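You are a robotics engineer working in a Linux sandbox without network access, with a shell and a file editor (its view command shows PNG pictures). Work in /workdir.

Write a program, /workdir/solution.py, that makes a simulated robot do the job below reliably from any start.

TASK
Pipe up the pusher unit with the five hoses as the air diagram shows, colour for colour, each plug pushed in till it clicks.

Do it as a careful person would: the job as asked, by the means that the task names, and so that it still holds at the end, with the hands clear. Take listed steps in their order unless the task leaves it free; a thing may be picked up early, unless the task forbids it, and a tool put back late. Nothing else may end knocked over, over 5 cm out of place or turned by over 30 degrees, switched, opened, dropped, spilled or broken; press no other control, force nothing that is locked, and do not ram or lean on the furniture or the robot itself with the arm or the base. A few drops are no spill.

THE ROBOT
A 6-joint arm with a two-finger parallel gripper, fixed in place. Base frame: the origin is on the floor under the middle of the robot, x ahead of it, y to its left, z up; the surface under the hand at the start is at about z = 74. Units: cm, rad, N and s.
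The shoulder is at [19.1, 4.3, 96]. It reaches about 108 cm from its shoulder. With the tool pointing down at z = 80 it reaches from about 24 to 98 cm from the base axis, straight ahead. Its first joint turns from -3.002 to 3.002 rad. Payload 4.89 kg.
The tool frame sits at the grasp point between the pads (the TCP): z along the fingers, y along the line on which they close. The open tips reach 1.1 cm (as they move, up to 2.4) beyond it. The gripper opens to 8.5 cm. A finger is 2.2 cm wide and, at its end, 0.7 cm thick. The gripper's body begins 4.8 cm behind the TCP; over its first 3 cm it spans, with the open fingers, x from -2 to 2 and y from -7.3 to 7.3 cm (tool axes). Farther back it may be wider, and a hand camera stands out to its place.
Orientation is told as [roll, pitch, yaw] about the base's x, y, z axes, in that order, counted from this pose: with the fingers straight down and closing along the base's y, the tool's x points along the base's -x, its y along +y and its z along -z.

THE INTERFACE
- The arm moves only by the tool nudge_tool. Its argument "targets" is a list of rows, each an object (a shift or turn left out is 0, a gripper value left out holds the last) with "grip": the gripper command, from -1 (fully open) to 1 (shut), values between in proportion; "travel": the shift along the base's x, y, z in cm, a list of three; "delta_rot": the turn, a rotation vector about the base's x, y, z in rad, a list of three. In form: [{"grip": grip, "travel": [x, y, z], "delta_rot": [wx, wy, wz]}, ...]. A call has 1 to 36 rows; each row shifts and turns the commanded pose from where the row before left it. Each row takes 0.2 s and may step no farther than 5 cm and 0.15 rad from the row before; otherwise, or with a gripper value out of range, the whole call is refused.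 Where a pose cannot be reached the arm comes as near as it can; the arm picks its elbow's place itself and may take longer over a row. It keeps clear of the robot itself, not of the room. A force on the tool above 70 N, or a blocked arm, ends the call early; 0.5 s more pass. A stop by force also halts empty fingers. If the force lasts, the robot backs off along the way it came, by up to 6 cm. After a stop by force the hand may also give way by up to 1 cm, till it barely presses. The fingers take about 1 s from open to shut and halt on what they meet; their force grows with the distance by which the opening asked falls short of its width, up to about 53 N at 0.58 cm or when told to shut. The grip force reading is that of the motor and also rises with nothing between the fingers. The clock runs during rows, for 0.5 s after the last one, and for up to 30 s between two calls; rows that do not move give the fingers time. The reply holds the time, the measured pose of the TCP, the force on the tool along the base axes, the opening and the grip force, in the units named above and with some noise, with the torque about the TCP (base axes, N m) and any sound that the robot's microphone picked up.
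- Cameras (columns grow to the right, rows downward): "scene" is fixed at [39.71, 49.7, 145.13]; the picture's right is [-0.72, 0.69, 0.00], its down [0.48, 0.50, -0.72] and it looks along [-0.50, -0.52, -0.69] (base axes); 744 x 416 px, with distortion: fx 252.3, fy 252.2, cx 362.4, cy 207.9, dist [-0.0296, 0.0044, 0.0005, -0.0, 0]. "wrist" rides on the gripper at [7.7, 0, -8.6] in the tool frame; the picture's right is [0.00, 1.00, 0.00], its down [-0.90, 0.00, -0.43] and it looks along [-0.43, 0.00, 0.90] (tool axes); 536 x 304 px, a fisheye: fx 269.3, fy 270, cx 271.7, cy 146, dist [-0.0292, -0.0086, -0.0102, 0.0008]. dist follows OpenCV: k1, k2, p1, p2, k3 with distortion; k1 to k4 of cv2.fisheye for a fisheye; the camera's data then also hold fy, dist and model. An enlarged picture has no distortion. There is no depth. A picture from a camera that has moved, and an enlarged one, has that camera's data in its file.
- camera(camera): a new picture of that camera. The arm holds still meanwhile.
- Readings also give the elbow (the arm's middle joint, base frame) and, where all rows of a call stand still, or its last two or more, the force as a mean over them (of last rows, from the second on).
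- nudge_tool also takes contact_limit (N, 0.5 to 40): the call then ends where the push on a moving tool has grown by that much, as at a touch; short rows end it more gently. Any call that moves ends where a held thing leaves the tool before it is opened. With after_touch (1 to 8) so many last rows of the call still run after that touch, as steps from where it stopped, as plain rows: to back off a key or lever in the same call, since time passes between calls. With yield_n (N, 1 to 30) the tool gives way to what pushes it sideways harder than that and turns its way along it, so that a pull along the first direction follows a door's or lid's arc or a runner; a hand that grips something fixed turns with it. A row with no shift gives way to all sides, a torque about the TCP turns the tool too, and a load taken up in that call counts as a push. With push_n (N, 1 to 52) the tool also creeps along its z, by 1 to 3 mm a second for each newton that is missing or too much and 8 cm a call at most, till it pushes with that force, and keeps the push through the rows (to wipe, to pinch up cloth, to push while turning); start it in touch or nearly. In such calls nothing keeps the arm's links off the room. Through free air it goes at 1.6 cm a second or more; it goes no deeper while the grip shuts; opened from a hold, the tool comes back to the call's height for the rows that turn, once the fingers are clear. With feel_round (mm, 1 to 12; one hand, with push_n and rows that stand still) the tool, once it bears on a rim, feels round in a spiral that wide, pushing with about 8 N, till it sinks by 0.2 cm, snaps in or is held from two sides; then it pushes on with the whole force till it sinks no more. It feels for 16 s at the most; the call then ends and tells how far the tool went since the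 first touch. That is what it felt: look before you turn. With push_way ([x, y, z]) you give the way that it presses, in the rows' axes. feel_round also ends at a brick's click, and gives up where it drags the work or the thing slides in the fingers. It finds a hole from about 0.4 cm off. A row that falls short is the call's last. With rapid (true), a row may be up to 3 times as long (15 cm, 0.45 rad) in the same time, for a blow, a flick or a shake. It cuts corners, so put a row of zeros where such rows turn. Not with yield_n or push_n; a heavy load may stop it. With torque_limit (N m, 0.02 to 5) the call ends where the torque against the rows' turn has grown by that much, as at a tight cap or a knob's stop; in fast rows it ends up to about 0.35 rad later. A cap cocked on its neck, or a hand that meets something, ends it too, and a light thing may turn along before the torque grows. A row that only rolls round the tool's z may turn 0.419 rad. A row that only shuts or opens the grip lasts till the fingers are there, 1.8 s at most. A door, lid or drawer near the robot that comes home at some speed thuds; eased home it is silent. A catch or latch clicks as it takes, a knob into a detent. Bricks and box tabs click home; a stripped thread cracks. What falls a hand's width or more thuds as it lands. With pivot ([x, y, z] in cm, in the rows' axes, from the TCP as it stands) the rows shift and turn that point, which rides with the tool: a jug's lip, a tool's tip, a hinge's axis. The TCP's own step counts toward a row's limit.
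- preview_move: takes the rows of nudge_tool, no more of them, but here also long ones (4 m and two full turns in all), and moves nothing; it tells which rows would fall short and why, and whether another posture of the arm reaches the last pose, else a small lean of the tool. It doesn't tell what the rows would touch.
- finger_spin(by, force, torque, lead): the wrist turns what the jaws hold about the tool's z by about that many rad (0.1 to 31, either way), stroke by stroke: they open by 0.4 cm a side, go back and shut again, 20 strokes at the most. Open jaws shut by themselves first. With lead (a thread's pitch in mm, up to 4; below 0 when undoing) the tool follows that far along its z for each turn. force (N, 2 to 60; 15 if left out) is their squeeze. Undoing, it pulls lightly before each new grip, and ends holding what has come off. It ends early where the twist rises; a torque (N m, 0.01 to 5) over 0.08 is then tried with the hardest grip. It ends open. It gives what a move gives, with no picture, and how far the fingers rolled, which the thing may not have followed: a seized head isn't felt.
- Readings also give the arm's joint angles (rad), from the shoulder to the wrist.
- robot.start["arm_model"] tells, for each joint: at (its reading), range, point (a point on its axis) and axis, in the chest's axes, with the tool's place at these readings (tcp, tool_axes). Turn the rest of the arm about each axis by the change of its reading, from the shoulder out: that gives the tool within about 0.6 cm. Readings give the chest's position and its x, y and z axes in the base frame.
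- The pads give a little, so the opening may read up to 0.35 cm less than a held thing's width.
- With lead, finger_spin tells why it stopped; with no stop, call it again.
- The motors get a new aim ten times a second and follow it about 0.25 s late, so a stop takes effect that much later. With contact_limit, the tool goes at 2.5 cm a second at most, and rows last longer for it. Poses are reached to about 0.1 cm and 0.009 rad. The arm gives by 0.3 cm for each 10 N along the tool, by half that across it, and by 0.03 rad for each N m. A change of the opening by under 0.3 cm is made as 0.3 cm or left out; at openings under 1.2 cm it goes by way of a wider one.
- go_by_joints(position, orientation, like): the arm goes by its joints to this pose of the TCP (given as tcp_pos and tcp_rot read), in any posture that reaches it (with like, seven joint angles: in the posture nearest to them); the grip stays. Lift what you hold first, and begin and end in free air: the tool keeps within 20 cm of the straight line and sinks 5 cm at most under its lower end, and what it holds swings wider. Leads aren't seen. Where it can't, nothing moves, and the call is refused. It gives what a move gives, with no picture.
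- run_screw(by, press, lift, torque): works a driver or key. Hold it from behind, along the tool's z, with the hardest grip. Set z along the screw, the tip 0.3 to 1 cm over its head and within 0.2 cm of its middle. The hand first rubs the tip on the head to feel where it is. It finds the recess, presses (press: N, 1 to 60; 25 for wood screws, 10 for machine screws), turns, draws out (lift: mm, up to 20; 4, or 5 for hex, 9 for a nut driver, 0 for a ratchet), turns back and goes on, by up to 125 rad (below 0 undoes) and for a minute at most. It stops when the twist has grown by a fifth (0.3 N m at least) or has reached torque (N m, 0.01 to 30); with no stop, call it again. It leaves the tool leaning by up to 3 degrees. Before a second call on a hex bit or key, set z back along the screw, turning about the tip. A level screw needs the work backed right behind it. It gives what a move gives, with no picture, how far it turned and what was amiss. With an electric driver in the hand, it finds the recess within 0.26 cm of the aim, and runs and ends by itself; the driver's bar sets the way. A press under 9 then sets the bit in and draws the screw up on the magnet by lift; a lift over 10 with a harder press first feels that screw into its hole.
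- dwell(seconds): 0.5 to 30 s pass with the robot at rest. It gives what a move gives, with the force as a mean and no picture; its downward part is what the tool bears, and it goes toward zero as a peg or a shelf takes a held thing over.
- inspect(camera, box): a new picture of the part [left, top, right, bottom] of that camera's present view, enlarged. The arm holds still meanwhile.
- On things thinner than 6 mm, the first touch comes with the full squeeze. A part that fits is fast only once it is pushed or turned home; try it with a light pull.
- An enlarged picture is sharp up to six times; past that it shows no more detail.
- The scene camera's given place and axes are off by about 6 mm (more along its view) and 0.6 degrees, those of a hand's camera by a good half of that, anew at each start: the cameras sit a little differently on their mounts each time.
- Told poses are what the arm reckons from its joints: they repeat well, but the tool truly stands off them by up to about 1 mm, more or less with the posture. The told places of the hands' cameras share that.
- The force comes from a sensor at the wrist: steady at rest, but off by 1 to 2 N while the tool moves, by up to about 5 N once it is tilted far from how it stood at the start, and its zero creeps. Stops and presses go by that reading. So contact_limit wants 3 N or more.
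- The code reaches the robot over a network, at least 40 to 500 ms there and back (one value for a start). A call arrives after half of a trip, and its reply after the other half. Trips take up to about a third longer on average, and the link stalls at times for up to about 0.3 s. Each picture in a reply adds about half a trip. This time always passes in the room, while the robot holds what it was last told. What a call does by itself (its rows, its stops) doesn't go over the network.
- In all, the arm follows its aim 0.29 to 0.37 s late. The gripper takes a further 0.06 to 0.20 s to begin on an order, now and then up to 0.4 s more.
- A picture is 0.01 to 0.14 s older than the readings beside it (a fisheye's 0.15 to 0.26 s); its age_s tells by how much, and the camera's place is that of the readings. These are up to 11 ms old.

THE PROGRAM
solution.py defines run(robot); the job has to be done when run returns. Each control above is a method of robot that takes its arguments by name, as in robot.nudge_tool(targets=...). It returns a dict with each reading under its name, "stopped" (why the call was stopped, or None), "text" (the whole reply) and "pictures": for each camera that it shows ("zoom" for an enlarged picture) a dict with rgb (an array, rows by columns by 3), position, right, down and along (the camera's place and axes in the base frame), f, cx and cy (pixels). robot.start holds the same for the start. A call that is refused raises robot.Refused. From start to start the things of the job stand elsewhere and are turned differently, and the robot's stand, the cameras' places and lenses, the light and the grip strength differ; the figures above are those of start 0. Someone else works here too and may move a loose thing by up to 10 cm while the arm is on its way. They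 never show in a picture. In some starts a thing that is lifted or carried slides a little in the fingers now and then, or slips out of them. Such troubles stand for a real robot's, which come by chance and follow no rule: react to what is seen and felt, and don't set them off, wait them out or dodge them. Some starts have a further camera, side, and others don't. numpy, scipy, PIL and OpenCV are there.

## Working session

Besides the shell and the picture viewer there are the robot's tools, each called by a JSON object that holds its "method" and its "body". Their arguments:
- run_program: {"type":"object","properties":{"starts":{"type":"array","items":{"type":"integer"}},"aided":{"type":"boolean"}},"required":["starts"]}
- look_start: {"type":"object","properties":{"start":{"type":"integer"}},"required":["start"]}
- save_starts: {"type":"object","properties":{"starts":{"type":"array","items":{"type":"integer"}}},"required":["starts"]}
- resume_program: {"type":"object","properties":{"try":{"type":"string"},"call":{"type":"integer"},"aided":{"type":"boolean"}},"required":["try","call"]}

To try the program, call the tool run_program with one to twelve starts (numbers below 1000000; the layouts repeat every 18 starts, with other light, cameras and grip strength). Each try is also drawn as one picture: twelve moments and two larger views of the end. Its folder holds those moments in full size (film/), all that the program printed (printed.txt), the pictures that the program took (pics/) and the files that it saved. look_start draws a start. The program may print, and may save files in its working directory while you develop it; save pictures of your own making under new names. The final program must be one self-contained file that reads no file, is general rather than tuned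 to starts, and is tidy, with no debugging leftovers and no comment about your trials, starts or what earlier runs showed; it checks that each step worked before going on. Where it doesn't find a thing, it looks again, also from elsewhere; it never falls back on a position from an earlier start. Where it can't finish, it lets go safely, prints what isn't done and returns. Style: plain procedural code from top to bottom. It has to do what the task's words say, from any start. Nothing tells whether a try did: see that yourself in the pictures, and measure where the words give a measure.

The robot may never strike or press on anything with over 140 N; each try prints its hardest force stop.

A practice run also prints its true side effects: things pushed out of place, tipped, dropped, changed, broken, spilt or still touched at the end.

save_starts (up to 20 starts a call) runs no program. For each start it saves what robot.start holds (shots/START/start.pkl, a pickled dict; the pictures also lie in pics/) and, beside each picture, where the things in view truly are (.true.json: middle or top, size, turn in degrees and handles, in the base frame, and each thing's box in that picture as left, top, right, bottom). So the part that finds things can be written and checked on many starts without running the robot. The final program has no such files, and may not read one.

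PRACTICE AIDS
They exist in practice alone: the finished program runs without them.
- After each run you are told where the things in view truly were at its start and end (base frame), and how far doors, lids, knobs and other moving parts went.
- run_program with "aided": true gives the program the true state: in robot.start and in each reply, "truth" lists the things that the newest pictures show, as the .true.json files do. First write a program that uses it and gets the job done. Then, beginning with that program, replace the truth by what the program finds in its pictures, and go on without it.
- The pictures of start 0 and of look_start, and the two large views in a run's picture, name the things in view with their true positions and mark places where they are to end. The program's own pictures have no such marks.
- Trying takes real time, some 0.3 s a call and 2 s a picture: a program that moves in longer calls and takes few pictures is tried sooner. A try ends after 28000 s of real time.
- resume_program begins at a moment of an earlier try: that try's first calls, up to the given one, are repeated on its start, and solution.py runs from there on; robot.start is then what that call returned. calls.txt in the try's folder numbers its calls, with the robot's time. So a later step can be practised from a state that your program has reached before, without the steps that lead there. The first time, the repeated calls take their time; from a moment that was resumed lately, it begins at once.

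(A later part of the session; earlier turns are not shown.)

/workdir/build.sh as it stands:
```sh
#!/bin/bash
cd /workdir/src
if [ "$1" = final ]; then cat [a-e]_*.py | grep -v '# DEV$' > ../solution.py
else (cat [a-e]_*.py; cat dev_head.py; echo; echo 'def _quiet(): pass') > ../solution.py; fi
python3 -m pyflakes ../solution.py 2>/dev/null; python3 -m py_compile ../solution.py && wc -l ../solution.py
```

```bash
cd /workdir; for r in 018_start160 018_start127; do n=$(grep -an 'eased \(1.84\|2.05\)' runs/$r/log.txt | cut -d: -f1); echo == $r; sed -n "$((n-17)),$((n+22))p" runs/$r/log.txt | cut -c1-125 | grep -av 'option'; done | head -84
```

```text
== 018_start160
[304 431s]    push -0.13 [-0.2, 0.2, -0.2] [-0.13, -0.02, -0.0]
[305 432s]    push 0.08 [-0.3, 0.0, -0.1] [0.08, -0.02, -0.05]
[306 433s]    push 0.25 [-0.4, -0.1, -0.4] [0.25, 0.02, -0.01]
[307 434s]    push 0.46 [-1.1, 0.0, -1.0] [0.46, -0.04, -0.05]
[308 435s]    push 0.58 [-1.7, -0.7, -3.1] [0.58, -0.02, -0.14]
[309 436s]    push 0.72 [-4.1, 0.9, -4.5] [0.72, 0.02, -0.27]
[310 437s]    push 0.82 [-8.6, 1.8, -1.2] [0.82, 0.02, -0.29]
[311 438s]    push 0.99 [-10.6, 1.0, -0.6] [0.99, 0.02, -0.28]
[312 439s]    push 1.00 [-14.9, 0.9, 0.2] [1.0, 0.03, -0.27]
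[313 440s]    push 1.02 [-19.0, 0.3, 0.5] [1.02, 0.03, -0.27]
[314 441s]    push 1.04 [-25.8, 0.4, 2.3] [1.04, 0.03, -0.27]
[315 442s]    push 1.07 [-29.9, -0.3, 2.7] [1.07, 0.02, -0.27]
[316 443s]    push 1.07 [-37.3, -0.2, 3.8] [1.07, 0.04, -0.26]
[317 444s]    push 1.22 [-38.8, -1.0, 4.4] [1.22, 0.03, -0.26]
[318 445s]    push 1.44 [-38.1, -0.4, 3.0] [1.44, -0.01, -0.25]
[319 446s]    push 1.66 [-36.3, -1.8, 0.2] [1.66, -0.01, -0.26]
[320 447s]    push 1.84 [-35.7, -2.0, 0.2] [1.84, -0.05, -0.22]
[324 451s]    eased 1.84 [0.7, 0.3, -3.0]
[327 454s] slid? [0.133, -0.029, -1.759, 0.253, -0.076, -0.002] 0.78
[328 454s] held [0.05, -0.027, -1.807, 0.013, -0.147, -0.003] 1.0 expected [0.443, -0.035, -1.771, -0.0, -0.027, -0.004]
[328 454s] SETBACK the yellow plug has slid too far in the fingers
[330 460s]    stopped: stopped in row 4: the force on the tool changed by as much as was aske
[334 469s] unit [0.251, -0.048, 0.0, 0.0, 0.0, 0.014] 0.992
[336 472s] unit [0.05, 0.0, 0.0, 0.0, 0.0, 0.0] 0.988
[338 476s]   free end [([-15.6, -32.4, -0.1, -1.5], np.float64(1.14))] trace [-15.3, -33.5] 1.0 []
[338 476s] NEXT yellow port 9 side -1 tries 1
[342 482s]   located [-15.427, -32.572, 0.371, 0.0, -0.077, -1.481] 0.9
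[342 482s]   fitted [-15.477, -32.493, 0.709, 0.372, -0.019, -1.483] 1.0
[342 482s] close yellow [-15.48, -32.49, 0.71, 0.37, -0.02, -1.48] clutter [0.0, 0.0] [0.0, 0.0] []
[346 488s] third [-15.449, -32.515, 0.609, 0.376, -0.023, -1.484] 0.962
[349 492s] grasp [-15.488, -32.066, 2.55, 0.0, 0.0, -1.484] short -0.022 expected [0.385, -0.066, -1.789, 0.38, 0.003, 0.006]
[352 496s] held [0.363, -0.041, -1.807, 0.236, -0.064, -0.001] 0.976 expected [0.392, -0.0, -1.789, 0.0, 0.003, 0.0]
[357 503s] held [0.284, -0.092, -1.844, 0.213, -0.07, -0.006] 1.0 expected [0.363, -0.041, -1.807, 0.0, -0.064, -0.001]
[358 503s] port 9 [0.041, 0.004, -0.009]
[361 508s]    push -0.27 [0.0, 0.0, 0.0] [-0.27, 0.02, -0.04]
[362 509s]    push -0.05 [-0.0, 0.2, 0.2] [-0.05, 0.01, -0.05]
[363 510s]    push 0.11 [0.2, 0.2, 0.2] [0.11, 0.03, -0.03]
[364 511s]    push 0.30 [-1.5, -0.6, 1.1] [0.3, -0.03, -0.01]
[365 512s]    push 0.36 [-4.0, -1.0, 1.1] [0.36, -0.01, -0.0]
[366 513s]    push 0.48 [-7.8, -1.1, 3.1] [0.48, -0.01, -0.01]
== 018_start127
[793 1201s] held [0.44, 0.001, -2.261, -0.027, 0.103, 0.008] 0.743 expected [0.508, -0.0, -2.256, -0.0, 0.033, 0.0]
[798 1210s] held [0.386, 0.102, -2.283, 0.066, 0.079, 0.006] 0.865 expected [0.44, 0.001, -2.261, -0.0, 0.103, 0.008]
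[799 1210s] port 7 [0.021, -0.011, -0.001]
[803 1216s]    push -0.28 [0.0, 0.0, 0.0] [-0.28, 0.04, -0.02]
[804 1217s]    push -0.05 [-0.2, 0.6, 0.0] [-0.05, 0.02, -0.03]
[805 1218s]    push 0.07 [-0.9, 0.2, 0.1] [0.07, 0.03, -0.01]
[806 1219s]    push 0.15 [-4.6, 0.2, 1.5] [0.15, 0.03, -0.0]
[807 1220s]    push 0.25 [-8.5, -0.6, 2.4] [0.25, 0.02, 0.01]
[808 1220s]    push 0.48 [-8.0, -0.5, 1.2] [0.48, 0.02, 0.02]
[809 1221s]    push 0.53 [-11.4, 0.2, 1.5] [0.53, 0.03, 0.02]
[810 1222s]    push 0.57 [-15.3, -0.2, 2.3] [0.57, 0.02, 0.04]
[811 1223s]    push 0.60 [-20.6, 0.1, 4.3] [0.6, 0.02, 0.04]
[812 1224s]    push 0.67 [-23.8, -1.2, 3.5] [0.67, 0.0, 0.06]
[813 1225s]    push 0.78 [-28.2, -1.7, 3.8] [0.78, 0.03, 0.13]
[814 1226s]    push 0.93 [-28.8, -0.1, 7.2] [0.93, -0.01, 0.26]
[815 1227s]    push 0.94 [-34.4, -1.5, 6.6] [0.94, -0.0, 0.27]
[816 1227s]    stopped: stopped in row 1: the held thing left the tool; the commanded pose is 
[816 1228s]    eased 2.05 [-0.8, 0.2, 1.2]
[818 1231s] SETBACK the fingers do not hold the yellow plug
[822 1238s] unit [0.0, 0.0, 0.0, 0.0, 0.0, 0.0] 0.989
[824 1241s]   free end [] trace [0.3, -10.4] 0.94 []
[826 1244s]   free end [] trace [0.3, -10.4] 0.94 []
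[828 1247s]   free end [([-4.6, -43.3, 0.0, -3.1], np.float64(0.42)), ([-0.6, 5.6, 0.1, 0.4], np.float64(0.4))] trace [0.5, -
[828 1247s] NEXT yellow port 7 side 1 tries 0
[830 1251s] SHIFT yellow [-14.018, -15.545, 2.55, 0.0, 0.0, -1.68] to [-16.775, -27.84, 3.0, 0.0, 0.0, -0.521]
[835 1263s]   short 0.025 width 0.49 11.7
[841 1273s] unit [0.05, 0.0, 0.0, 0.0, 0.0, 0.0] 0.991
[843 1276s]   free end [([-34.1, -23.3, 0.6, -3.1], np.float64(1.21))] trace [-35.0, -23.4] 1.0 []
[843 1276s] NEXT yellow port 7 side 1 tries 0
[847 1282s]   located [-34.082, -23.674, 0.196, 0.0, 0.382, -3.227] 0.804
[847 1282s]   fitted [-33.956, -23.68, -0.251, 0.028, 0.254, -3.243] 1.0
[847 1282s] close yellow [-33.96, -23.68, -0.25, 0.03, 0.25, 3.04] clutter [0.0, 0.0] [0.0, 0.0] []
[849 1284s] SHIFT yellow [-27.701, -24.118, 2.55, 0.0, 0.0, -0.022] to [-22.157, -9.309, 3.0, 0.0, 0.0, -0.767]
[854 1294s]   short 0.035 width 0.51 13.6
[860 1306s] unit [0.0, 0.0, 0.0, 0.0, 0.0, -0.002] 0.99
[862 1309s]   free end [([-25.0, -5.4, -0.0, 2.1], np.float64(0.94))] trace [-25.3, -4.2] 1.0 []
[862 1309s] NEXT yellow port 7 side 1 tries 2
[864 1312s] SHIFT yellow [-21.91, -10.946, 2.55, 0.0, 0.0, -1.044] to [-17.705, -7.027, 3.0, 0.0, 0.0, -1.326]
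[869 1323s]   short -0.015 width 0.51 12.0
[875 1334s] unit [0.05, 0.0, 0.0, 0.0, 0.0, 0.0] 0.99
```

```bash
cd /workdir; ./build.sh final; awk 'length>120' solution.py; grep -nE 'log\(|DEV|peek|Spy|pickle|open\(|truth' solution.py; sed -n '/^# -* finding the unit\|^# -* the unit/,/^def view_of_unit/p' solution.py | head -135; sed -n '/^def read_diagram/,/^# ---/p' solution.py
```

```text
1381 ../solution.py
684:        image = cv2.GaussianBlur(np.log(view["rgb"].astype(np.float32) + 10), (0, 0), 1.0)
# ---------------------------------------------------------------- the unit and its diagram

def port_outline(view, pose):
    """The rim of a port's bore, and those edges of its hexagon that no side face adjoins."""
    angles = np.arange(36) * np.pi / 18
    outward = np.column_stack([0 * angles, np.cos(angles), np.sin(angles)])
    points, ways = [RING_RADIUS * outward], [-outward]
    corners = HEX_RADIUS * outward[::6]
    for one, other, way in zip(corners, np.roll(corners, -1, axis=0), outward[3::6]):
        if (view["position"] - pose[:3]) @ way < 0:
            points.append(np.linspace(one, other, 10)[1:-1])
            ways.append(np.tile(way, (8, 1)))
    points, ways = np.concatenate(points), np.concatenate(ways)
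    pixels = project(view, place(pose, points))
    along = project(view, place(pose, points + 0.01 * np.cross([1, 0, 0], ways))) - pixels
    normals = np.column_stack([-along[:, 1], along[:, 0]]) / np.linalg.norm(along, axis=1, keepdims=True)
    away = project(view, place(pose, points + 0.01 * ways)) - pixels
    return [("yellow", points, normals * np.sign((normals * away).sum(1, keepdims=True)))]


def measure_port(view, guess, search, depth_spread):
    """The middle of the port's face near the guess, or None."""
    cell = 0.04
    side = np.arange(-1.2 - search, 1.2 + search + cell / 2, cell)
    y, z = np.meshgrid(side, side)
    grid = guess + np.stack([0 * y, y, z], axis=-1)
    face = sample(view["maps"]["yellow"], project(view, grid))
    rim = int(round(search / cell))
    y, z = np.abs(y[rim:-rim, rim:-rim]), np.abs(z[rim:-rim, rim:-rim])
    shape = (np.maximum(z, 0.866 * y + 0.5 * z) < 0.866 * HEX_RADIUS) & (np.hypot(y, z) > RING_RADIUS)
    _, match, _, (column, row) = cv2.minMaxLoc(cv2.matchTemplate(face, shape.astype(np.float32), cv2.TM_CCOEFF_NORMED))
    starts = [np.r_[guess, 0, 0, 0]]
    if match > 0.45:
        starts.append(starts[0] + cell * np.array([0, column - rim, row - rim, 0, 0, 0]))
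    spread, reaches = [depth_spread, 1, 1, 1e-5, 1e-5, 1e-5], (0.25, 0.12, 0.06, 0.04)
    pose, share = best_fit(fit_outline([view], port_outline, start, spread, reaches) for start in starts)
    return pose[:3] if share > 0.55 else None


def spot_unit(view):
    """The unit's frame from the row of brass ports in a wide view from above, or None."""
    cell = 0.2
    x, y = view["position"][:2]
    grid = level_grid((x - 80, x + 80), (y - 80, y + 80), BENCH_Z + PORT_Z, cell)
    brass = sample(view["maps"]["yellow"], project(view, grid))
    blobs = cv2.GaussianBlur(brass, (0, 0), 0.65 / cell) - cv2.GaussianBlur(brass, (0, 0), 1.6 / cell)
    peaks = (blobs == cv2.dilate(blobs, np.ones((11, 11), np.uint8))) & (blobs > 0.06)
    spots = (grid[peaks] @ [1, 1j, 0])[np.argsort(-blobs[peaks])[:90]]
    ports, camera = 1j * PORT_Y, x + 1j * y
    best = (0, None, None)
    for i, j in ((0, 5), (1, 6), (2, 7), (3, 8), (4, 9), (2, 5), (5, 8)):
        turns = (spots[None] - spots[:, None]) / (ports[j] - ports[i])
        for a, b in np.argwhere(np.abs(np.abs(turns) - 1) < 0.08):
            turn = turns[a, b]
            origin = spots[a] - turn * ports[i]
            gaps = np.abs((origin + turn * ports)[:, None] - spots).min(1)
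            score = np.clip(1.5 - gaps / 0.7, 0, 1).sum()
            if score > best[0] and ((camera - origin) / turn).real < 0:
                best = (score, origin, turn)
    score, origin, turn = best
    if score < 6.3:
        return None
    eye = view["position"]
    middle = eye + (np.array([origin.real, origin.imag, BENCH_Z + PORT_Z]) - eye) / abs(turn)
    return np.r_[middle - [0, 0, PORT_Z], 0, 0, np.angle(turn)]


def search_unit():
    """Look round from above, beginning in the direction where the hand starts."""
    start = hand_pose()
    for radius in (52, 64):
        for swing in (0, -0.5, 0.5, -1.0, 1.0, -1.5, 1.5):
            bearing = np.arctan2(start[1], start[0]) + swing
            while abs(bearing - np.arctan2(*hand_pose()[1::-1])) > 0.7:
                now = np.arctan2(*hand_pose()[1::-1])
                between = now + 0.5 * np.sign(bearing - now)
                move([radius * np.cos(between), radius * np.sin(between), BENCH_Z + 38, 0, 0, between])
            travel_to([radius * np.cos(bearing), radius * np.sin(bearing), BENCH_Z + 38, 0, -0.3, bearing],
                      BENCH_Z + 38, settle=2, opening=FULL_OPENING)
            frame = spot_unit(wide_view(55))
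            if frame is not None:
                state["frame"] = frame
                if calibrate():
                    return
                travel_to([-25, 0, 38, 0, 0, 0], 20)
                state["frame"], state["mount"] = np.zeros(6), np.zeros(6)
    raise Setback("the pusher unit was not found")


def adjust(sightings):
    """The frame and the camera mount's correction that best explain all sightings of ports."""
    def misses(values):
        frame = np.r_[values[:3], 0, 0, values[3]]
        off = [(project(aim_view(view, values[4:], frame), PORTS[port]) - pixel) * scale
               for view, port, pixel, scale in sightings]
        return np.r_[np.concatenate(off) / 0.04, values[4:7] / [0.3, 0.3, 0.6], values[7:] / 0.006,
                     (values[3] - rough[3]) / 0.03]

    rough = np.r_[state["frame"][[0, 1, 2, 5]], state["mount"]]
    result = least_squares(misses, rough, loss="soft_l1", f_scale=2.0, x_scale="jac")
    state["frame"], state["mount"] = np.r_[result.x[:3], 0, 0, result.x[3]], result.x[4:]
    return 0.04 * np.median(np.abs(result.fun[:2 * len(sightings)]))


def calibrate():
    """Measure the ports from several sides: this fixes the unit's frame and the camera's mount."""
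    sightings, miss = [], np.inf
    for y, distance, angles in ((2, 30, (0, -0.5, 0)), (-12, 25, (0, -0.4, 0.6)), (-19, 25, (0, -0.6, -0.2)),
                                (-2, 22, (0, -0.2, -0.7)), (9, 22, (0, -0.8, 0.1)), (12, 22, (0, -0.2, 0.7)),
                                (23, 25, (0, -0.4, 0.3)), (19, 25, (0, -0.4, -0.5))):
        target = np.array([0, y, PORT_Z])
        travel_to(pose_to_see(target, distance, 0.45, angles), 0, settle=2)
        view = zoom_view(target, 15)
        for port in np.flatnonzero(np.abs(PORT_Y - y) < 8):
            seen = measure_port(view, PORTS[port], 1.6, 0.5)
            if seen is not None:
                scale = np.linalg.norm(seen - view["position"]) / view["f"][0]
                sightings.append((view, port, project(view, seen), scale))
        if len(sightings) < 2:
            return False
        miss = adjust(sightings)
    return len(sightings) >= 12 and miss < 0.1


def view_of_unit():
def read_diagram():
    """Look at the sheet behind the unit till two pictures agree on the wiring."""
    readings = Counter()
    for y, z, distance in ((0, 12, 50), (0, 14, 44), (10, 12, 50), (-10, 12, 50),
                           (20, 14, 55), (-20, 14, 55), (0, 18, 60)):
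        target = np.array([22.0, y, z])
        travel_to(pose_to_see(target, distance, 0.2, (0, -0.95, 0)), 0, settle=2)
        wiring = wiring_in(zoom_view(target, 46))
        readings[wiring] += 1
        if wiring and readings[wiring] == 2:
            return wiring
    raise Setback("the air diagram could not be read")


# ---------------------------------------------------------------- seeing plugs and hoses
```

```bash
cd /workdir; cp solution.py tmp/final_v1.py; md5sum solution.py
```

```text
b7a393d1493b76b257cc27bbc75d67fa  solution.py
```

{"method": "run_program", "body": {"starts": [2016,2018,2020,2024,2025,2027,2028,2029,2030,2031,2032,2033]}}

```text
start 2016: the program ran to its end; ended at 806 s after 583 calls; force stops 0; side effects: none; picture: runs/027_start2016/film.png
truly, at the start (base frame, cm): blue hose middle [71.0, -16.7, 74.4]; blue hose plug middle [83.7, -5.7, 74.7], turned -49.0 degrees; blue hose plug middle [58.4, -27.7, 74.7], turned -49.0 degrees; black hose middle [64.4, -12.1, 74.4]; black hose plug middle [75.1, 0.8, 74.7], turned -39.0 degrees; black hose plug middle [53.8, -25.1, 74.7], turned -39.0 degrees; red hose middle [61.7, -37.1, 74.5]; red hose plug middle [73.5, -25.2, 74.7], turned -49.0 degrees; red hose plug middle [51.5, -50.3, 74.8], turned -41.0 degrees; green hose middle [36.0, -42.7, 74.4]; green hose plug middle [46.7, -29.8, 74.7], turned -39.0 degrees; green hose plug middle [25.4, -55.7, 74.7], turned -39.0 degrees; yellow hose middle [50.4, -48.5, 74.4]; yellow hose plug middle [64.0, -38.8, 74.7], turned -52.0 degrees; yellow hose plug middle [36.1, -57.3, 74.7], turned -61.0 degrees; pusher unit middle [65.1, -45.2, 78.8], turned -135.0 degrees
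truly, at the end (base frame, cm): blue hose middle [71.1, -20.1, 77.4]; blue hose plug middle [82.5, -20.7, 78.5], turned -132.0 degrees; blue hose plug middle [72.3, -31.0, 78.5], turned 48.0 degrees; black hose middle [66.6, -24.1, 77.7]; black hose plug middle [77.2, -25.9, 78.5], turned -134.0 degrees; black hose plug middle [69.1, -34.1, 78.5], turned 48.0 degrees; red hose middle [55.7, -35.2, 77.5]; red hose plug middle [66.0, -37.3, 78.5], turned -132.0 degrees; red hose plug middle [58.6, -44.8, 78.5], turned 49.0 degrees; green hose middle [51.1, -40.5, 77.9]; green hose plug middle [62.8, -40.6, 78.5], turned -133.0 degrees; green hose plug middle [51.6, -51.9, 78.5], turned 46.0 degrees; yellow hose middle [43.8, -47.6, 77.5]; yellow hose plug middle [55.3, -47.9, 78.5], turned -132.0 degrees; yellow hose plug middle [44.9, -58.7, 78.5], turned 47.0 degrees; pusher unit middle [65.1, -45.2, 78.8], turned -135.0 degrees
Looking again: the fingers do not get down beside the red plug
Looking again: the fingers do not get down beside the blue plug
All five hoses are plugged in.

start 2018: the program ran to its end; ended at 860 s after 523 calls; force stops 0; side effects: none; picture: runs/027_start2018/film.png
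truly, at the start (base frame, cm): blue hose middle [70.4, -30.7, 74.4]; blue hose plug middle [77.9, -15.7, 74.7], turned -26.0 degrees; blue hose plug middle [63.0, -45.7, 74.7], turned -27.0 degrees; black hose middle [55.2, -24.2, 74.4]; black hose plug middle [67.1, -12.5, 74.7], turned -45.0 degrees; black hose plug middle [43.3, -36.1, 74.7], turned -45.0 degrees; red hose middle [51.4, -46.4, 74.6]; red hose plug middle [64.7, -37.0, 74.7], turned -45.0 degrees; red hose plug middle [35.5, -50.7, 74.7], turned 96.0 degrees; green hose middle [41.3, -56.5, 74.7]; green hose plug middle [48.2, -41.3, 74.8], turned -28.0 degrees; green hose plug middle [32.7, -70.8, 74.7], turned -35.0 degrees; yellow hose middle [36.0, -74.2, 74.4]; yellow hose plug middle [50.1, -65.0, 74.7], turned -57.0 degrees; yellow hose plug middle [22.1, -83.5, 74.7], turned -57.0 degrees
truly, at the end (base frame, cm): blue hose middle [72.2, -35.6, 77.5]; blue hose plug middle [83.7, -36.1, 78.5], turned -132.0 degrees; blue hose plug middle [73.5, -46.4, 78.5], turned 48.0 degrees; black hose middle [67.8, -39.7, 77.8]; black hose plug middle [78.4, -41.4, 78.5], turned -134.0 degrees; black hose plug middle [70.4, -49.7, 78.5], turned 48.0 degrees; red hose middle [56.9, -50.6, 77.9]; red hose plug middle [67.3, -52.8, 78.5], turned -135.0 degrees; red hose plug middle [59.8, -60.3, 78.5], turned -135.0 degrees; green hose middle [52.4, -56.2, 77.6]; green hose plug middle [64.1, -56.1, 78.5], turned -131.0 degrees; green hose plug middle [52.9, -67.5, 78.5], turned 47.0 degrees; yellow hose middle [45.3, -63.3, 77.3]; yellow hose plug middle [56.8, -63.6, 78.5], turned -130.0 degrees; yellow hose plug middle [46.3, -74.3, 78.5], turned 48.0 degrees; pusher unit middle [66.4, -60.7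, 78.8], turned -134.0 degrees
Looking again: the fingers do not hold the yellow plug
All five hoses are plugged in.

start 2020: the program ran to its end; ended at 694 s after 519 calls; force stops 0; side effects: none; picture: runs/027_start2020/film.png
truly, at the start (base frame, cm): blue hose middle [67.0, -25.5, 74.9]; blue hose plug middle [80.2, -15.2, 74.7], turned -51.0 degrees; blue hose plug middle [52.8, -34.5, 75.7], turned 113.0 degrees; black hose middle [56.2, -10.0, 74.4]; black hose plug middle [68.6, 1.3, 74.7], turned -47.0 degrees; black hose plug middle [43.9, -21.3, 74.7], turned -47.0 degrees; red hose middle [54.2, -36.0, 74.4]; red hose plug middle [65.0, -23.2, 74.7], turned -40.0 degrees; red hose plug middle [43.5, -48.9, 74.7], turned -40.0 degrees; green hose middle [32.1, -43.1, 74.4]; green hose plug middle [44.0, -31.3, 74.7], turned -45.0 degrees; green hose plug middle [20.3, -54.9, 74.7], turned -45.0 degrees; yellow hose middle [49.2, -41.8, 74.8]; yellow hose plug middle [55.4, -26.3, 74.7], turned -18.0 degrees; yellow hose plug middle [40.7, -56.2, 74.7], turned -37.0 degrees
truly, at the end (base frame, cm): blue hose middle [72.1, -17.6, 77.6]; blue hose plug middle [83.5, -18.4, 78.5], turned -135.0 degrees; blue hose plug middle [73.2, -28.6, 78.5], turned -138.0 degrees; black hose middle [67.6, -21.7, 77.6]; black hose plug middle [78.2, -23.6, 78.5], turned -134.0 degrees; black hose plug middle [69.9, -31.7, 78.5], turned 48.0 degrees; red hose middle [56.5, -32.5, 77.7]; red hose plug middle [66.7, -34.8, 78.5], turned -134.0 degrees; red hose plug middle [59.2, -42.2, 78.5], turned 47.0 degrees; green hose middle [51.8, -37.9, 77.5]; green hose plug middle [63.5, -38.0, 78.5], turned -133.0 degrees; green hose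 plug middle [52.1, -49.2, 78.5], turned 46.0 degrees; yellow hose middle [44.7, -44.5, 78.0]; yellow hose plug middle [56.0, -45.4, 78.5], turned -136.0 degrees; yellow hose plug middle [45.3, -55.9, 78.5], turned -135.0 degrees; pusher unit middle [65.7, -42.7, 78.8], turned -136.0 degrees
All five hoses are plugged in.

start 2024: the program ran to its end; ended at 880 s after 596 calls; force stops 0; side effects: none; picture: runs/027_start2024/film.png
truly, at the start (base frame, cm): blue hose middle [70.1, -12.9, 74.5]; blue hose plug middle [84.3, -4.2, 74.7], turned -57.0 degrees; blue hose plug middle [55.2, -20.6, 74.8], turned -72.0 degrees; black hose middle [61.4, -15.2, 74.4]; black hose plug middle [70.6, -1.2, 74.7], turned -33.0 degrees; black hose plug middle [52.3, -29.2, 74.7], turned -33.0 degrees; red hose middle [52.6, -29.3, 75.3]; red hose plug middle [56.7, -13.4, 74.9], turned -33.0 degrees; red hose plug middle [45.1, -44.2, 74.7], turned -35.0 degrees; green hose middle [29.4, -40.6, 74.4]; green hose plug middle [42.1, -29.6, 74.7], turned -49.0 degrees; green hose plug middle [16.7, -51.6, 74.7], turned -49.0 degrees; yellow hose middle [31.3, -46.9, 74.4]; yellow hose plug middle [45.1, -37.3, 74.7], turned -55.0 degrees; yellow hose plug middle [17.7, -56.6, 74.7], turned -55.0 degrees; pusher unit middle [57.5, -43.4, 78.8], turned -135.0 degrees
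truly, at the end (base frame, cm): blue hose middle [63.6, -18.4, 77.4]; blue hose plug middle [74.9, -18.9, 78.5], turned -132.0 degrees; blue hose plug middle [64.8, -29.2, 78.5], turned 51.0 degrees; black hose middle [59.1, -22.4, 77.6]; black hose plug middle [69.7, -24.3, 78.5], turned -134.0 degrees; black hose plug middle [61.6, -32.4, 78.5], turned 50.0 degrees; red hose middle [48.1, -33.4, 77.5]; red hose plug middle [58.4, -35.6, 78.5], turned -133.0 degrees; red hose plug middle [51.0, -43.1, 78.5], turned 48.0 degrees; green hose middle [43.5, -38.8, 78.0]; green hose plug middle [55.2, -38.8, 78.5], turned -133.0 degrees; green hose plug middle [44.0, -50.1, 78.5], turned 41.0 degrees; yellow hose middle [36.3, -45.9, 77.5]; yellow hose plug middle [47.8, -46.3, 78.5], turned -132.0 degrees; yellow hose plug middle [37.3, -56.9, 78.5], turned 48.0 degrees; pusher unit middle [57.5, -43.4, 78.8], turned -135.0 degrees
Looking again: the fingers do not get down beside the yellow plug
All five hoses are plugged in.

start 2025: the program ran to its end; ended at 746 s after 504 calls; force stops 0; side effects: none; picture: runs/027_start2025/film.png
truly, at the start (base frame, cm): blue hose middle [50.9, -31.7, 74.4]; blue hose plug middle [66.4, -25.3, 74.7], turned -67.0 degrees; blue hose plug middle [35.4, -38.2, 74.7], turned -67.0 degrees; black hose middle [54.7, -28.7, 74.7]; black hose plug middle [63.7, -14.5, 74.7], turned 148.0 degrees; black hose plug middle [46.6, -43.3, 74.7], turned -29.0 degrees; red hose middle [51.7, -45.5, 74.4]; red hose plug middle [64.0, -34.1, 74.7], turned -47.0 degrees; red hose plug middle [39.4, -56.9, 74.7], turned -47.0 degrees; green hose middle [19.0, -63.7, 74.4]; green hose plug middle [30.3, -51.4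, 74.7], turned -42.0 degrees; green hose plug middle [7.8, -76.2, 74.7], turned -42.0 degrees; yellow hose middle [36.2, -61.6, 74.4]; yellow hose plug middle [48.4, -50.1, 74.7], turned -47.0 degrees; yellow hose plug middle [24.0, -73.1, 74.7], turned -47.0 degrees; pusher unit middle [56.9, -57.0, 78.8], turned -128.0 degrees
truly, at the end (base frame, cm): blue hose middle [59.8, -31.3, 77.6]; blue hose plug middle [71.2, -30.4, 78.5], turned -125.0 degrees; blue hose plug middle [62.4, -41.9, 78.5], turned 55.0 degrees; black hose middle [56.5, -35.2, 78.2]; black hose plug middle [66.7, -36.4, 78.5], turned 53.0 degrees; black hose plug middle [59.7, -45.5, 78.5], turned -126.0 degrees; red hose middle [46.4, -48.1, 77.5]; red hose plug middle [56.9, -49.1, 78.5], turned -126.0 degrees; red hose plug middle [50.4, -57.4, 78.5], turned 56.0 degrees; green hose middle [42.5, -54.1, 77.9]; green hose plug middle [54.1, -52.7, 78.5], turned -126.0 degrees; green hose plug middle [44.4, -65.3, 78.5], turned 54.0 degrees; yellow hose middle [36.2, -62.0, 77.5]; yellow hose plug middle [47.7, -60.9, 78.5], turned -124.0 degrees; yellow hose plug middle [38.5, -72.8, 78.5], turned 55.0 degrees; pusher unit middle [57.0, -57.0, 78.8], turned -128.0 degrees
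All five hoses are plugged in.

start 2027: the program ran to its end; ended at 698 s after 497 calls; force stops 0; side effects: none; picture: runs/027_start2027/film.png
truly, at the start (base frame, cm): blue hose middle [62.7, -19.5, 74.4]; blue hose plug middle [73.0, -6.2, 74.7], turned -38.0 degrees; blue hose plug middle [52.5, -32.8, 74.7], turned -38.0 degrees; black hose middle [53.8, -14.6, 74.4]; black hose plug middle [62.3, -0.2, 74.7], turned -30.0 degrees; black hose plug middle [45.4, -29.1, 74.7], turned -30.0 degrees; red hose middle [40.8, -37.4, 74.4]; red hose plug middle [54.3, -27.7, 74.7], turned -49.0 degrees; red hose plug middle [25.8, -44.8, 74.7], turned -70.0 degrees; green hose middle [27.7, -34.8, 74.4]; green hose plug middle [38.9, -22.3, 74.7], turned -42.0 degrees; green hose plug middle [16.6, -47.3, 74.7], turned -42.0 degrees; yellow hose middle [28.3, -59.4, 74.4]; yellow hose plug middle [40.3, -47.7, 74.7], turned -46.0 degrees; yellow hose plug middle [16.7, -71.5, 74.7], turned -44.0 degrees; pusher unit middle [53.2, -48.6, 78.8], turned -140.0 degrees
truly, at the end (base frame, cm): blue hose middle [61.5, -24.2, 77.4]; blue hose plug middle [72.8, -25.7, 78.5], turned -137.0 degrees; blue hose plug middle [61.7, -35.1, 78.5], turned 43.0 degrees; black hose middle [56.5, -27.8, 77.7]; black hose plug middle [67.0, -30.5, 78.5], turned -137.0 degrees; black hose plug middle [58.2, -37.9, 78.5], turned 44.0 degrees; red hose middle [44.8, -37.6, 77.9]; red hose plug middle [54.9, -40.8, 78.5], turned -139.0 degrees; red hose plug middle [46.7, -47.5, 78.5], turned 42.0 degrees; green hose middle [39.7, -42.7, 77.7]; green hose plug middle [51.4, -43.8, 78.5], turned -138.0 degrees; green hose plug middle [39.2, -54.0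, 78.5], turned 41.0 degrees; yellow hose middle [31.9, -49.1, 77.4]; yellow hose plug middle [43.3, -50.4, 78.5], turned -136.0 degrees; yellow hose plug middle [31.9, -60.2, 78.5], turned 43.0 degrees; pusher unit middle [53.2, -48.6, 78.8], turned -140.0 degrees
All five hoses are plugged in.

start 2028: the program ran to its end; ended at 978 s after 592 calls; force stops 0; side effects: none; picture: runs/027_start2028/film.png
truly, at the start (base frame, cm): blue hose middle [67.7, -23.9, 74.4]; blue hose plug middle [81.1, -13.9, 74.7], turned -53.0 degrees; blue hose plug middle [54.3, -33.9, 74.7], turned -53.0 degrees; black hose middle [61.0, -17.8, 74.4]; black hose plug middle [74.1, -7.3, 74.7], turned -51.0 degrees; black hose plug middle [48.1, -28.4, 74.7], turned -51.0 degrees; red hose middle [54.4, -38.6, 74.4]; red hose plug middle [66.4, -26.9, 74.7], turned -46.0 degrees; red hose plug middle [42.5, -50.3, 74.7], turned -46.0 degrees; green hose middle [26.0, -48.6, 74.4]; green hose plug middle [36.9, -35.9, 74.7], turned -40.0 degrees; green hose plug middle [15.2, -61.4, 74.7], turned -41.0 degrees; yellow hose middle [34.3, -47.5, 74.4]; yellow hose plug middle [44.9, -34.6, 74.7], turned -39.0 degrees; yellow hose plug middle [23.8, -60.6, 74.7], turned -39.0 degrees; pusher unit middle [57.9, -56.8, 78.8], turned -130.0 degrees
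truly, at the end (base frame, cm): blue hose middle [61.7, -31.3, 77.4]; blue hose plug middle [73.1, -30.8, 78.5], turned -127.0 degrees; blue hose plug middle [63.9, -42.0, 78.5], turned 53.0 degrees; black hose middle [57.6, -35.8, 77.7]; black hose plug middle [68.3, -36.6, 78.5], turned -128.0 degrees; black hose plug middle [61.0, -45.5, 78.5], turned 53.0 degrees; red hose middle [47.8, -47.7, 77.1]; red hose plug middle [58.1, -48.9, 78.5], turned -128.0 degrees; red hose plug middle [51.4, -57.0, 78.5], turned 54.0 degrees; green hose middle [43.5, -53.5, 77.9]; green hose plug middle [55.2, -52.3, 78.5], turned -127.0 degrees; green hose plug middle [45.1, -64.7, 78.5], turned 51.0 degrees; yellow hose middle [37.0, -61.2, 77.5]; yellow hose plug middle [48.5, -60.5, 78.5], turned -127.0 degrees; yellow hose plug middle [39.0, -72.0, 78.5], turned 53.0 degrees; pusher unit middle [57.9, -56.8, 78.8], turned -130.0 degrees
Looking again: the fingers do not hold the red plug
Looking again: the blue plug has slid too far in the fingers
All five hoses are plugged in.

start 2029: the program ran to its end; ended at 786 s after 492 calls; force stops 0; side effects: none; picture: runs/027_start2029/film.png
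truly, at the start (base frame, cm): blue hose middle [78.5, -25.0, 74.4]; blue hose plug middle [86.3, -10.3, 74.7], turned -25.0 degrees; blue hose plug middle [69.3, -39.1, 74.7], turned -37.0 degrees; black hose middle [69.1, -23.4, 74.4]; black hose plug middle [79.4, -10.3, 74.7], turned -38.0 degrees; black hose plug middle [58.9, -36.7, 74.7], turned -38.0 degrees; red hose middle [70.7, -42.9, 74.4]; red hose plug middle [81.8, -30.4, 74.7], turned -40.0 degrees; red hose plug middle [59.3, -55.2, 74.7], turned -43.0 degrees; green hose middle [43.9, -37.9, 74.4]; green hose plug middle [55.5, -25.8, 74.7], turned -44.0 degrees; green hose plug middle [32.4, -50.0, 74.7], turned -44.0 degrees; yellow hose middle [37.3, -52.0, 74.4]; yellow hose plug middle [52.0, -43.9, 74.7], turned -61.0 degrees; yellow hose plug middle [22.8, -60.3, 74.7], turned -61.0 degrees
truly, at the end (base frame, cm): blue hose middle [76.1, -32.4, 77.1]; blue hose plug middle [87.4, -33.4, 78.5], turned -134.0 degrees; blue hose plug middle [76.7, -43.2, 78.4], turned 46.0 degrees; black hose middle [71.4, -36.2, 77.6]; black hose plug middle [81.9, -38.5, 78.5], turned -136.0 degrees; black hose plug middle [73.4, -46.3, 78.5], turned 46.0 degrees; red hose middle [60.0, -46.6, 77.5]; red hose plug middle [70.1, -49.3, 78.5], turned -136.0 degrees; red hose plug middle [62.3, -56.4, 78.5], turned 45.0 degrees; green hose middle [55.1, -51.8, 78.0]; green hose plug middle [66.8, -52.3, 78.5], turned -139.0 degrees; green hose plug middle [55.0, -63.1, 78.5], turned 43.0 degrees; yellow hose middle [47.5, -58.5, 77.5]; yellow hose plug middle [59.0, -59.4, 78.5], turned -134.0 degrees; yellow hose plug middle [47.9, -69.5, 78.5], turned 45.0 degrees; pusher unit middle [68.8, -57.1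, 78.8], turned -138.0 degrees
All five hoses are plugged in.

start 2030: the program ran to its end; ended at 720 s after 546 calls; force stops 0; side effects: none; picture: runs/027_start2030/film.png
truly, at the start (base frame, cm): blue hose middle [56.3, -28.7, 74.4]; blue hose plug middle [67.4, -16.1, 74.7], turned -41.0 degrees; blue hose plug middle [45.3, -41.3, 74.7], turned -41.0 degrees; black hose middle [51.8, -11.7, 74.4]; black hose plug middle [61.7, 1.8, 74.7], turned -36.0 degrees; black hose plug middle [41.9, -25.2, 74.7], turned -36.0 degrees; red hose middle [47.1, -35.5, 74.4]; red hose plug middle [57.3, -22.3, 74.7], turned -38.0 degrees; red hose plug middle [36.9, -48.8, 74.7], turned -37.0 degrees; green hose middle [19.9, -45.3, 74.4]; green hose plug middle [31.5, -33.2, 74.7], turned -44.0 degrees; green hose plug middle [8.4, -57.5, 74.7], turned -44.0 degrees; yellow hose middle [26.1, -54.0, 74.4]; yellow hose plug middle [34.4, -39.5, 74.7], turned -29.0 degrees; yellow hose plug middle [17.9, -68.7, 74.7], turned -30.0 degrees; pusher unit middle [54.9, -48.4, 78.8], turned -141.0 degrees
truly, at the end (base frame, cm): blue hose middle [63.5, -24.1, 77.4]; blue hose plug middle [74.8, -25.8, 78.5], turned -138.0 degrees; blue hose plug middle [63.6, -35.0, 78.5], turned 46.0 degrees; black hose middle [58.6, -27.7, 77.7]; black hose plug middle [69.0, -30.6, 78.5], turned -139.0 degrees; black hose plug middle [60.0, -37.8, 78.5], turned 43.0 degrees; red hose middle [46.6, -37.4, 77.9]; red hose plug middle [56.6, -40.7, 78.5], turned -140.0 degrees; red hose plug middle [48.5, -47.4, 78.5], turned 40.0 degrees; green hose middle [41.5, -42.4, 77.7]; green hose plug middle [53.1, -43.6, 78.5], turned -138.0 degrees; green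 hose plug middle [40.8, -53.7, 78.5], turned 41.0 degrees; yellow hose middle [33.6, -48.7, 77.4]; yellow hose plug middle [45.0, -50.3, 78.5], turned -137.0 degrees; yellow hose plug middle [33.4, -59.7, 78.5], turned 42.0 degrees; pusher unit middle [54.9, -48.4, 78.8], turned -141.0 degrees
All five hoses are plugged in.

start 2031: the program ran to its end; ended at 818 s after 599 calls; force stops 0; side effects: none; picture: runs/027_start2031/film.png
truly, at the start (base frame, cm): blue hose middle [45.4, -28.2, 74.4]; blue hose plug middle [55.9, -15.3, 74.7], turned -36.0 degrees; blue hose plug middle [33.7, -40.2, 74.7], turned -47.0 degrees; black hose middle [53.8, -24.6, 74.4]; black hose plug middle [63.7, -11.0, 74.7], turned -35.0 degrees; black hose plug middle [44.2, -38.3, 74.7], turned -35.0 degrees; red hose middle [48.4, -46.6, 74.4]; red hose plug middle [60.8, -35.4, 74.7], turned -48.0 degrees; red hose plug middle [35.9, -57.8, 74.7], turned -48.0 degrees; green hose middle [20.5, -59.5, 74.4]; green hose plug middle [32.7, -48.1, 74.7], turned -47.0 degrees; green hose plug middle [8.4, -71.1, 74.7], turned -47.0 degrees; yellow hose middle [24.3, -64.2, 74.4]; yellow hose plug middle [35.4, -51.6, 74.7], turned -41.0 degrees; yellow hose plug middle [13.3, -76.8, 74.7], turned -41.0 degrees; pusher unit middle [52.3, -56.3, 78.8], turned -138.0 degrees
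truly, at the end (base frame, cm): blue hose middle [59.7, -31.6, 77.4]; blue hose plug middle [71.1, -32.8, 78.5], turned -135.0 degrees; blue hose plug middle [60.3, -42.5, 78.5], turned 46.0 degrees; black hose middle [55.0, -35.4, 77.7]; black hose plug middle [65.5, -37.7, 78.5], turned -137.0 degrees; black hose plug middle [56.9, -45.5, 78.5], turned 45.0 degrees; red hose middle [43.5, -45.7, 77.5]; red hose plug middle [53.6, -48.5, 78.5], turned -137.0 degrees; red hose plug middle [45.7, -55.5, 78.5], turned 46.0 degrees; green hose middle [38.5, -50.9, 78.0]; green hose plug middle [50.3, -51.5, 78.5], turned -136.0 degrees; green hose plug middle [38.4, -62.2, 78.5], turned 38.0 degrees; yellow hose middle [30.9, -57.6, 77.5]; yellow hose plug middle [42.5, -58.6, 78.5], turned -136.0 degrees; yellow hose plug middle [31.3, -68.6, 78.5], turned 44.0 degrees; pusher unit middle [52.3, -56.3, 78.8], turned -138.0 degrees
Looking again: the yellow plug has slid too far in the fingers
All five hoses are plugged in.

start 2032: the program ran to its end; ended at 876 s after 540 calls; force stops 0; side effects: none; picture: runs/027_start2032/film.png
truly, at the start (base frame, cm): blue hose middle [70.8, -26.3, 74.4]; blue hose plug middle [84.6, -16.8, 74.7], turned -55.0 degrees; blue hose plug middle [57.1, -35.8, 74.7], turned -55.0 degrees; black hose middle [74.6, -16.6, 74.4]; black hose plug middle [88.2, -6.9, 74.7], turned -54.0 degrees; black hose plug middle [61.1, -26.5, 74.7], turned -54.0 degrees; red hose middle [53.1, -45.8, 74.4]; red hose plug middle [65.8, -34.9, 74.7], turned -49.0 degrees; red hose plug middle [40.4, -56.8, 74.7], turned -49.0 degrees; green hose middle [37.0, -45.5, 74.4]; green hose plug middle [47.7, -32.6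, 74.7], turned -39.0 degrees; green hose plug middle [26.4, -58.4, 74.7], turned -39.0 degrees; yellow hose middle [38.9, -53.8, 74.4]; yellow hose plug middle [51.9, -43.2, 74.7], turned -50.0 degrees; yellow hose plug middle [26.0, -64.6, 74.7], turned -50.0 degrees
truly, at the end (base frame, cm): blue hose middle [75.8, -25.9, 77.4]; blue hose plug middle [87.1, -27.4, 78.5], turned -137.0 degrees; blue hose plug middle [76.1, -36.8, 78.5], turned 45.0 degrees; black hose middle [71.0, -29.6, 77.7]; black hose plug middle [81.4, -32.3, 78.5], turned -139.0 degrees; black hose plug middle [72.6, -39.7, 78.5], turned 43.0 degrees; red hose middle [59.2, -39.6, 77.1]; red hose plug middle [69.2, -42.6, 78.5], turned -138.0 degrees; red hose plug middle [61.2, -49.5, 78.5], turned 45.0 degrees; green hose middle [54.1, -44.6, 77.9]; green hose plug middle [65.8, -45.6, 78.5], turned -138.0 degrees; green hose plug middle [53.6, -55.9, 78.5], turned 39.0 degrees; yellow hose middle [46.3, -51.1, 77.5]; yellow hose plug middle [57.8, -52.4, 78.5], turned -136.0 degrees; yellow hose plug middle [46.4, -62.1, 78.5], turned 42.0 degrees; pusher unit middle [67.6, -50.4, 78.8], turned -140.0 degrees
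Looking again: the fingers do not hold the yellow plug
All five hoses are plugged in.

start 2033: the program ran to its end; ended at 860 s after 612 calls; force stops 0; side effects: none; picture: runs/027_start2033/film.png
truly, at the start (base frame, cm): blue hose middle [58.7, -37.6, 74.4]; blue hose plug middle [72.2, -27.6, 74.7], turned -53.0 degrees; blue hose plug middle [44.8, -47.0, 74.7], turned -58.0 degrees; black hose middle [52.9, -22.5, 74.4]; black hose plug middle [62.1, -8.5, 74.7], turned -33.0 degrees; black hose plug middle [43.7, -36.5, 74.7], turned -33.0 degrees; red hose middle [45.9, -51.4, 74.4]; red hose plug middle [61.0, -44.3, 74.7], turned -70.0 degrees; red hose plug middle [32.5, -61.2, 74.7], turned -48.0 degrees; green hose middle [22.2, -47.1, 74.4]; green hose plug middle [33.9, -35.1, 74.7], turned -44.0 degrees; green hose plug middle [10.5, -59.1, 74.7], turned -44.0 degrees; yellow hose middle [26.9, -53.9, 74.4]; yellow hose plug middle [39.1, -42.4, 74.7], turned -46.0 degrees; yellow hose plug middle [14.9, -65.5, 74.7], turned -46.0 degrees
truly, at the end (base frame, cm): blue hose middle [62.5, -32.5, 77.5]; blue hose plug middle [73.9, -32.9, 78.5], turned -131.0 degrees; blue hose plug middle [63.9, -43.3, 78.5], turned 49.0 degrees; black hose middle [58.1, -36.7, 77.7]; black hose plug middle [68.7, -38.3, 78.5], turned -134.0 degrees; black hose plug middle [60.7, -46.6, 78.5], turned 49.0 degrees; red hose middle [47.3, -47.8, 77.4]; red hose plug middle [57.6, -49.8, 78.5], turned -132.0 degrees; red hose plug middle [50.3, -57.4, 78.5], turned 50.0 degrees; green hose middle [42.7, -53.2, 77.9]; green hose plug middle [54.5, -53.1, 78.5], turned -131.0 degrees; green hose plug middle [43.4, -64.6, 78.5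], turned 47.0 degrees; yellow hose middle [35.7, -60.4, 77.5]; yellow hose plug middle [47.2, -60.6, 78.5], turned -131.0 degrees; yellow hose plug middle [36.8, -71.4, 78.5], turned 49.0 degrees; pusher unit middle [56.8, -57.7, 78.8], turned -134.0 degrees
Looking again: the fingers do not get down beside the blue plug
Looking again: the red plug has slid too far in the fingers
All five hoses are plugged in.
```

```bash
cd /workdir && md5sum solution.py tmp/final_v1.py && wc -l solution.py && ls runs | tail -15
```

```text
b7a393d1493b76b257cc27bbc75d67fa  solution.py
b7a393d1493b76b257cc27bbc75d67fa  tmp/final_v1.py
1381 solution.py
025_start1077
025_start2
026_start128
027_start2016
027_start2018
027_start2020
027_start2024
027_start2025
027_start2027
027_start2028
027_start2029
027_start2030
027_start2031
027_start2032
027_start2033
```

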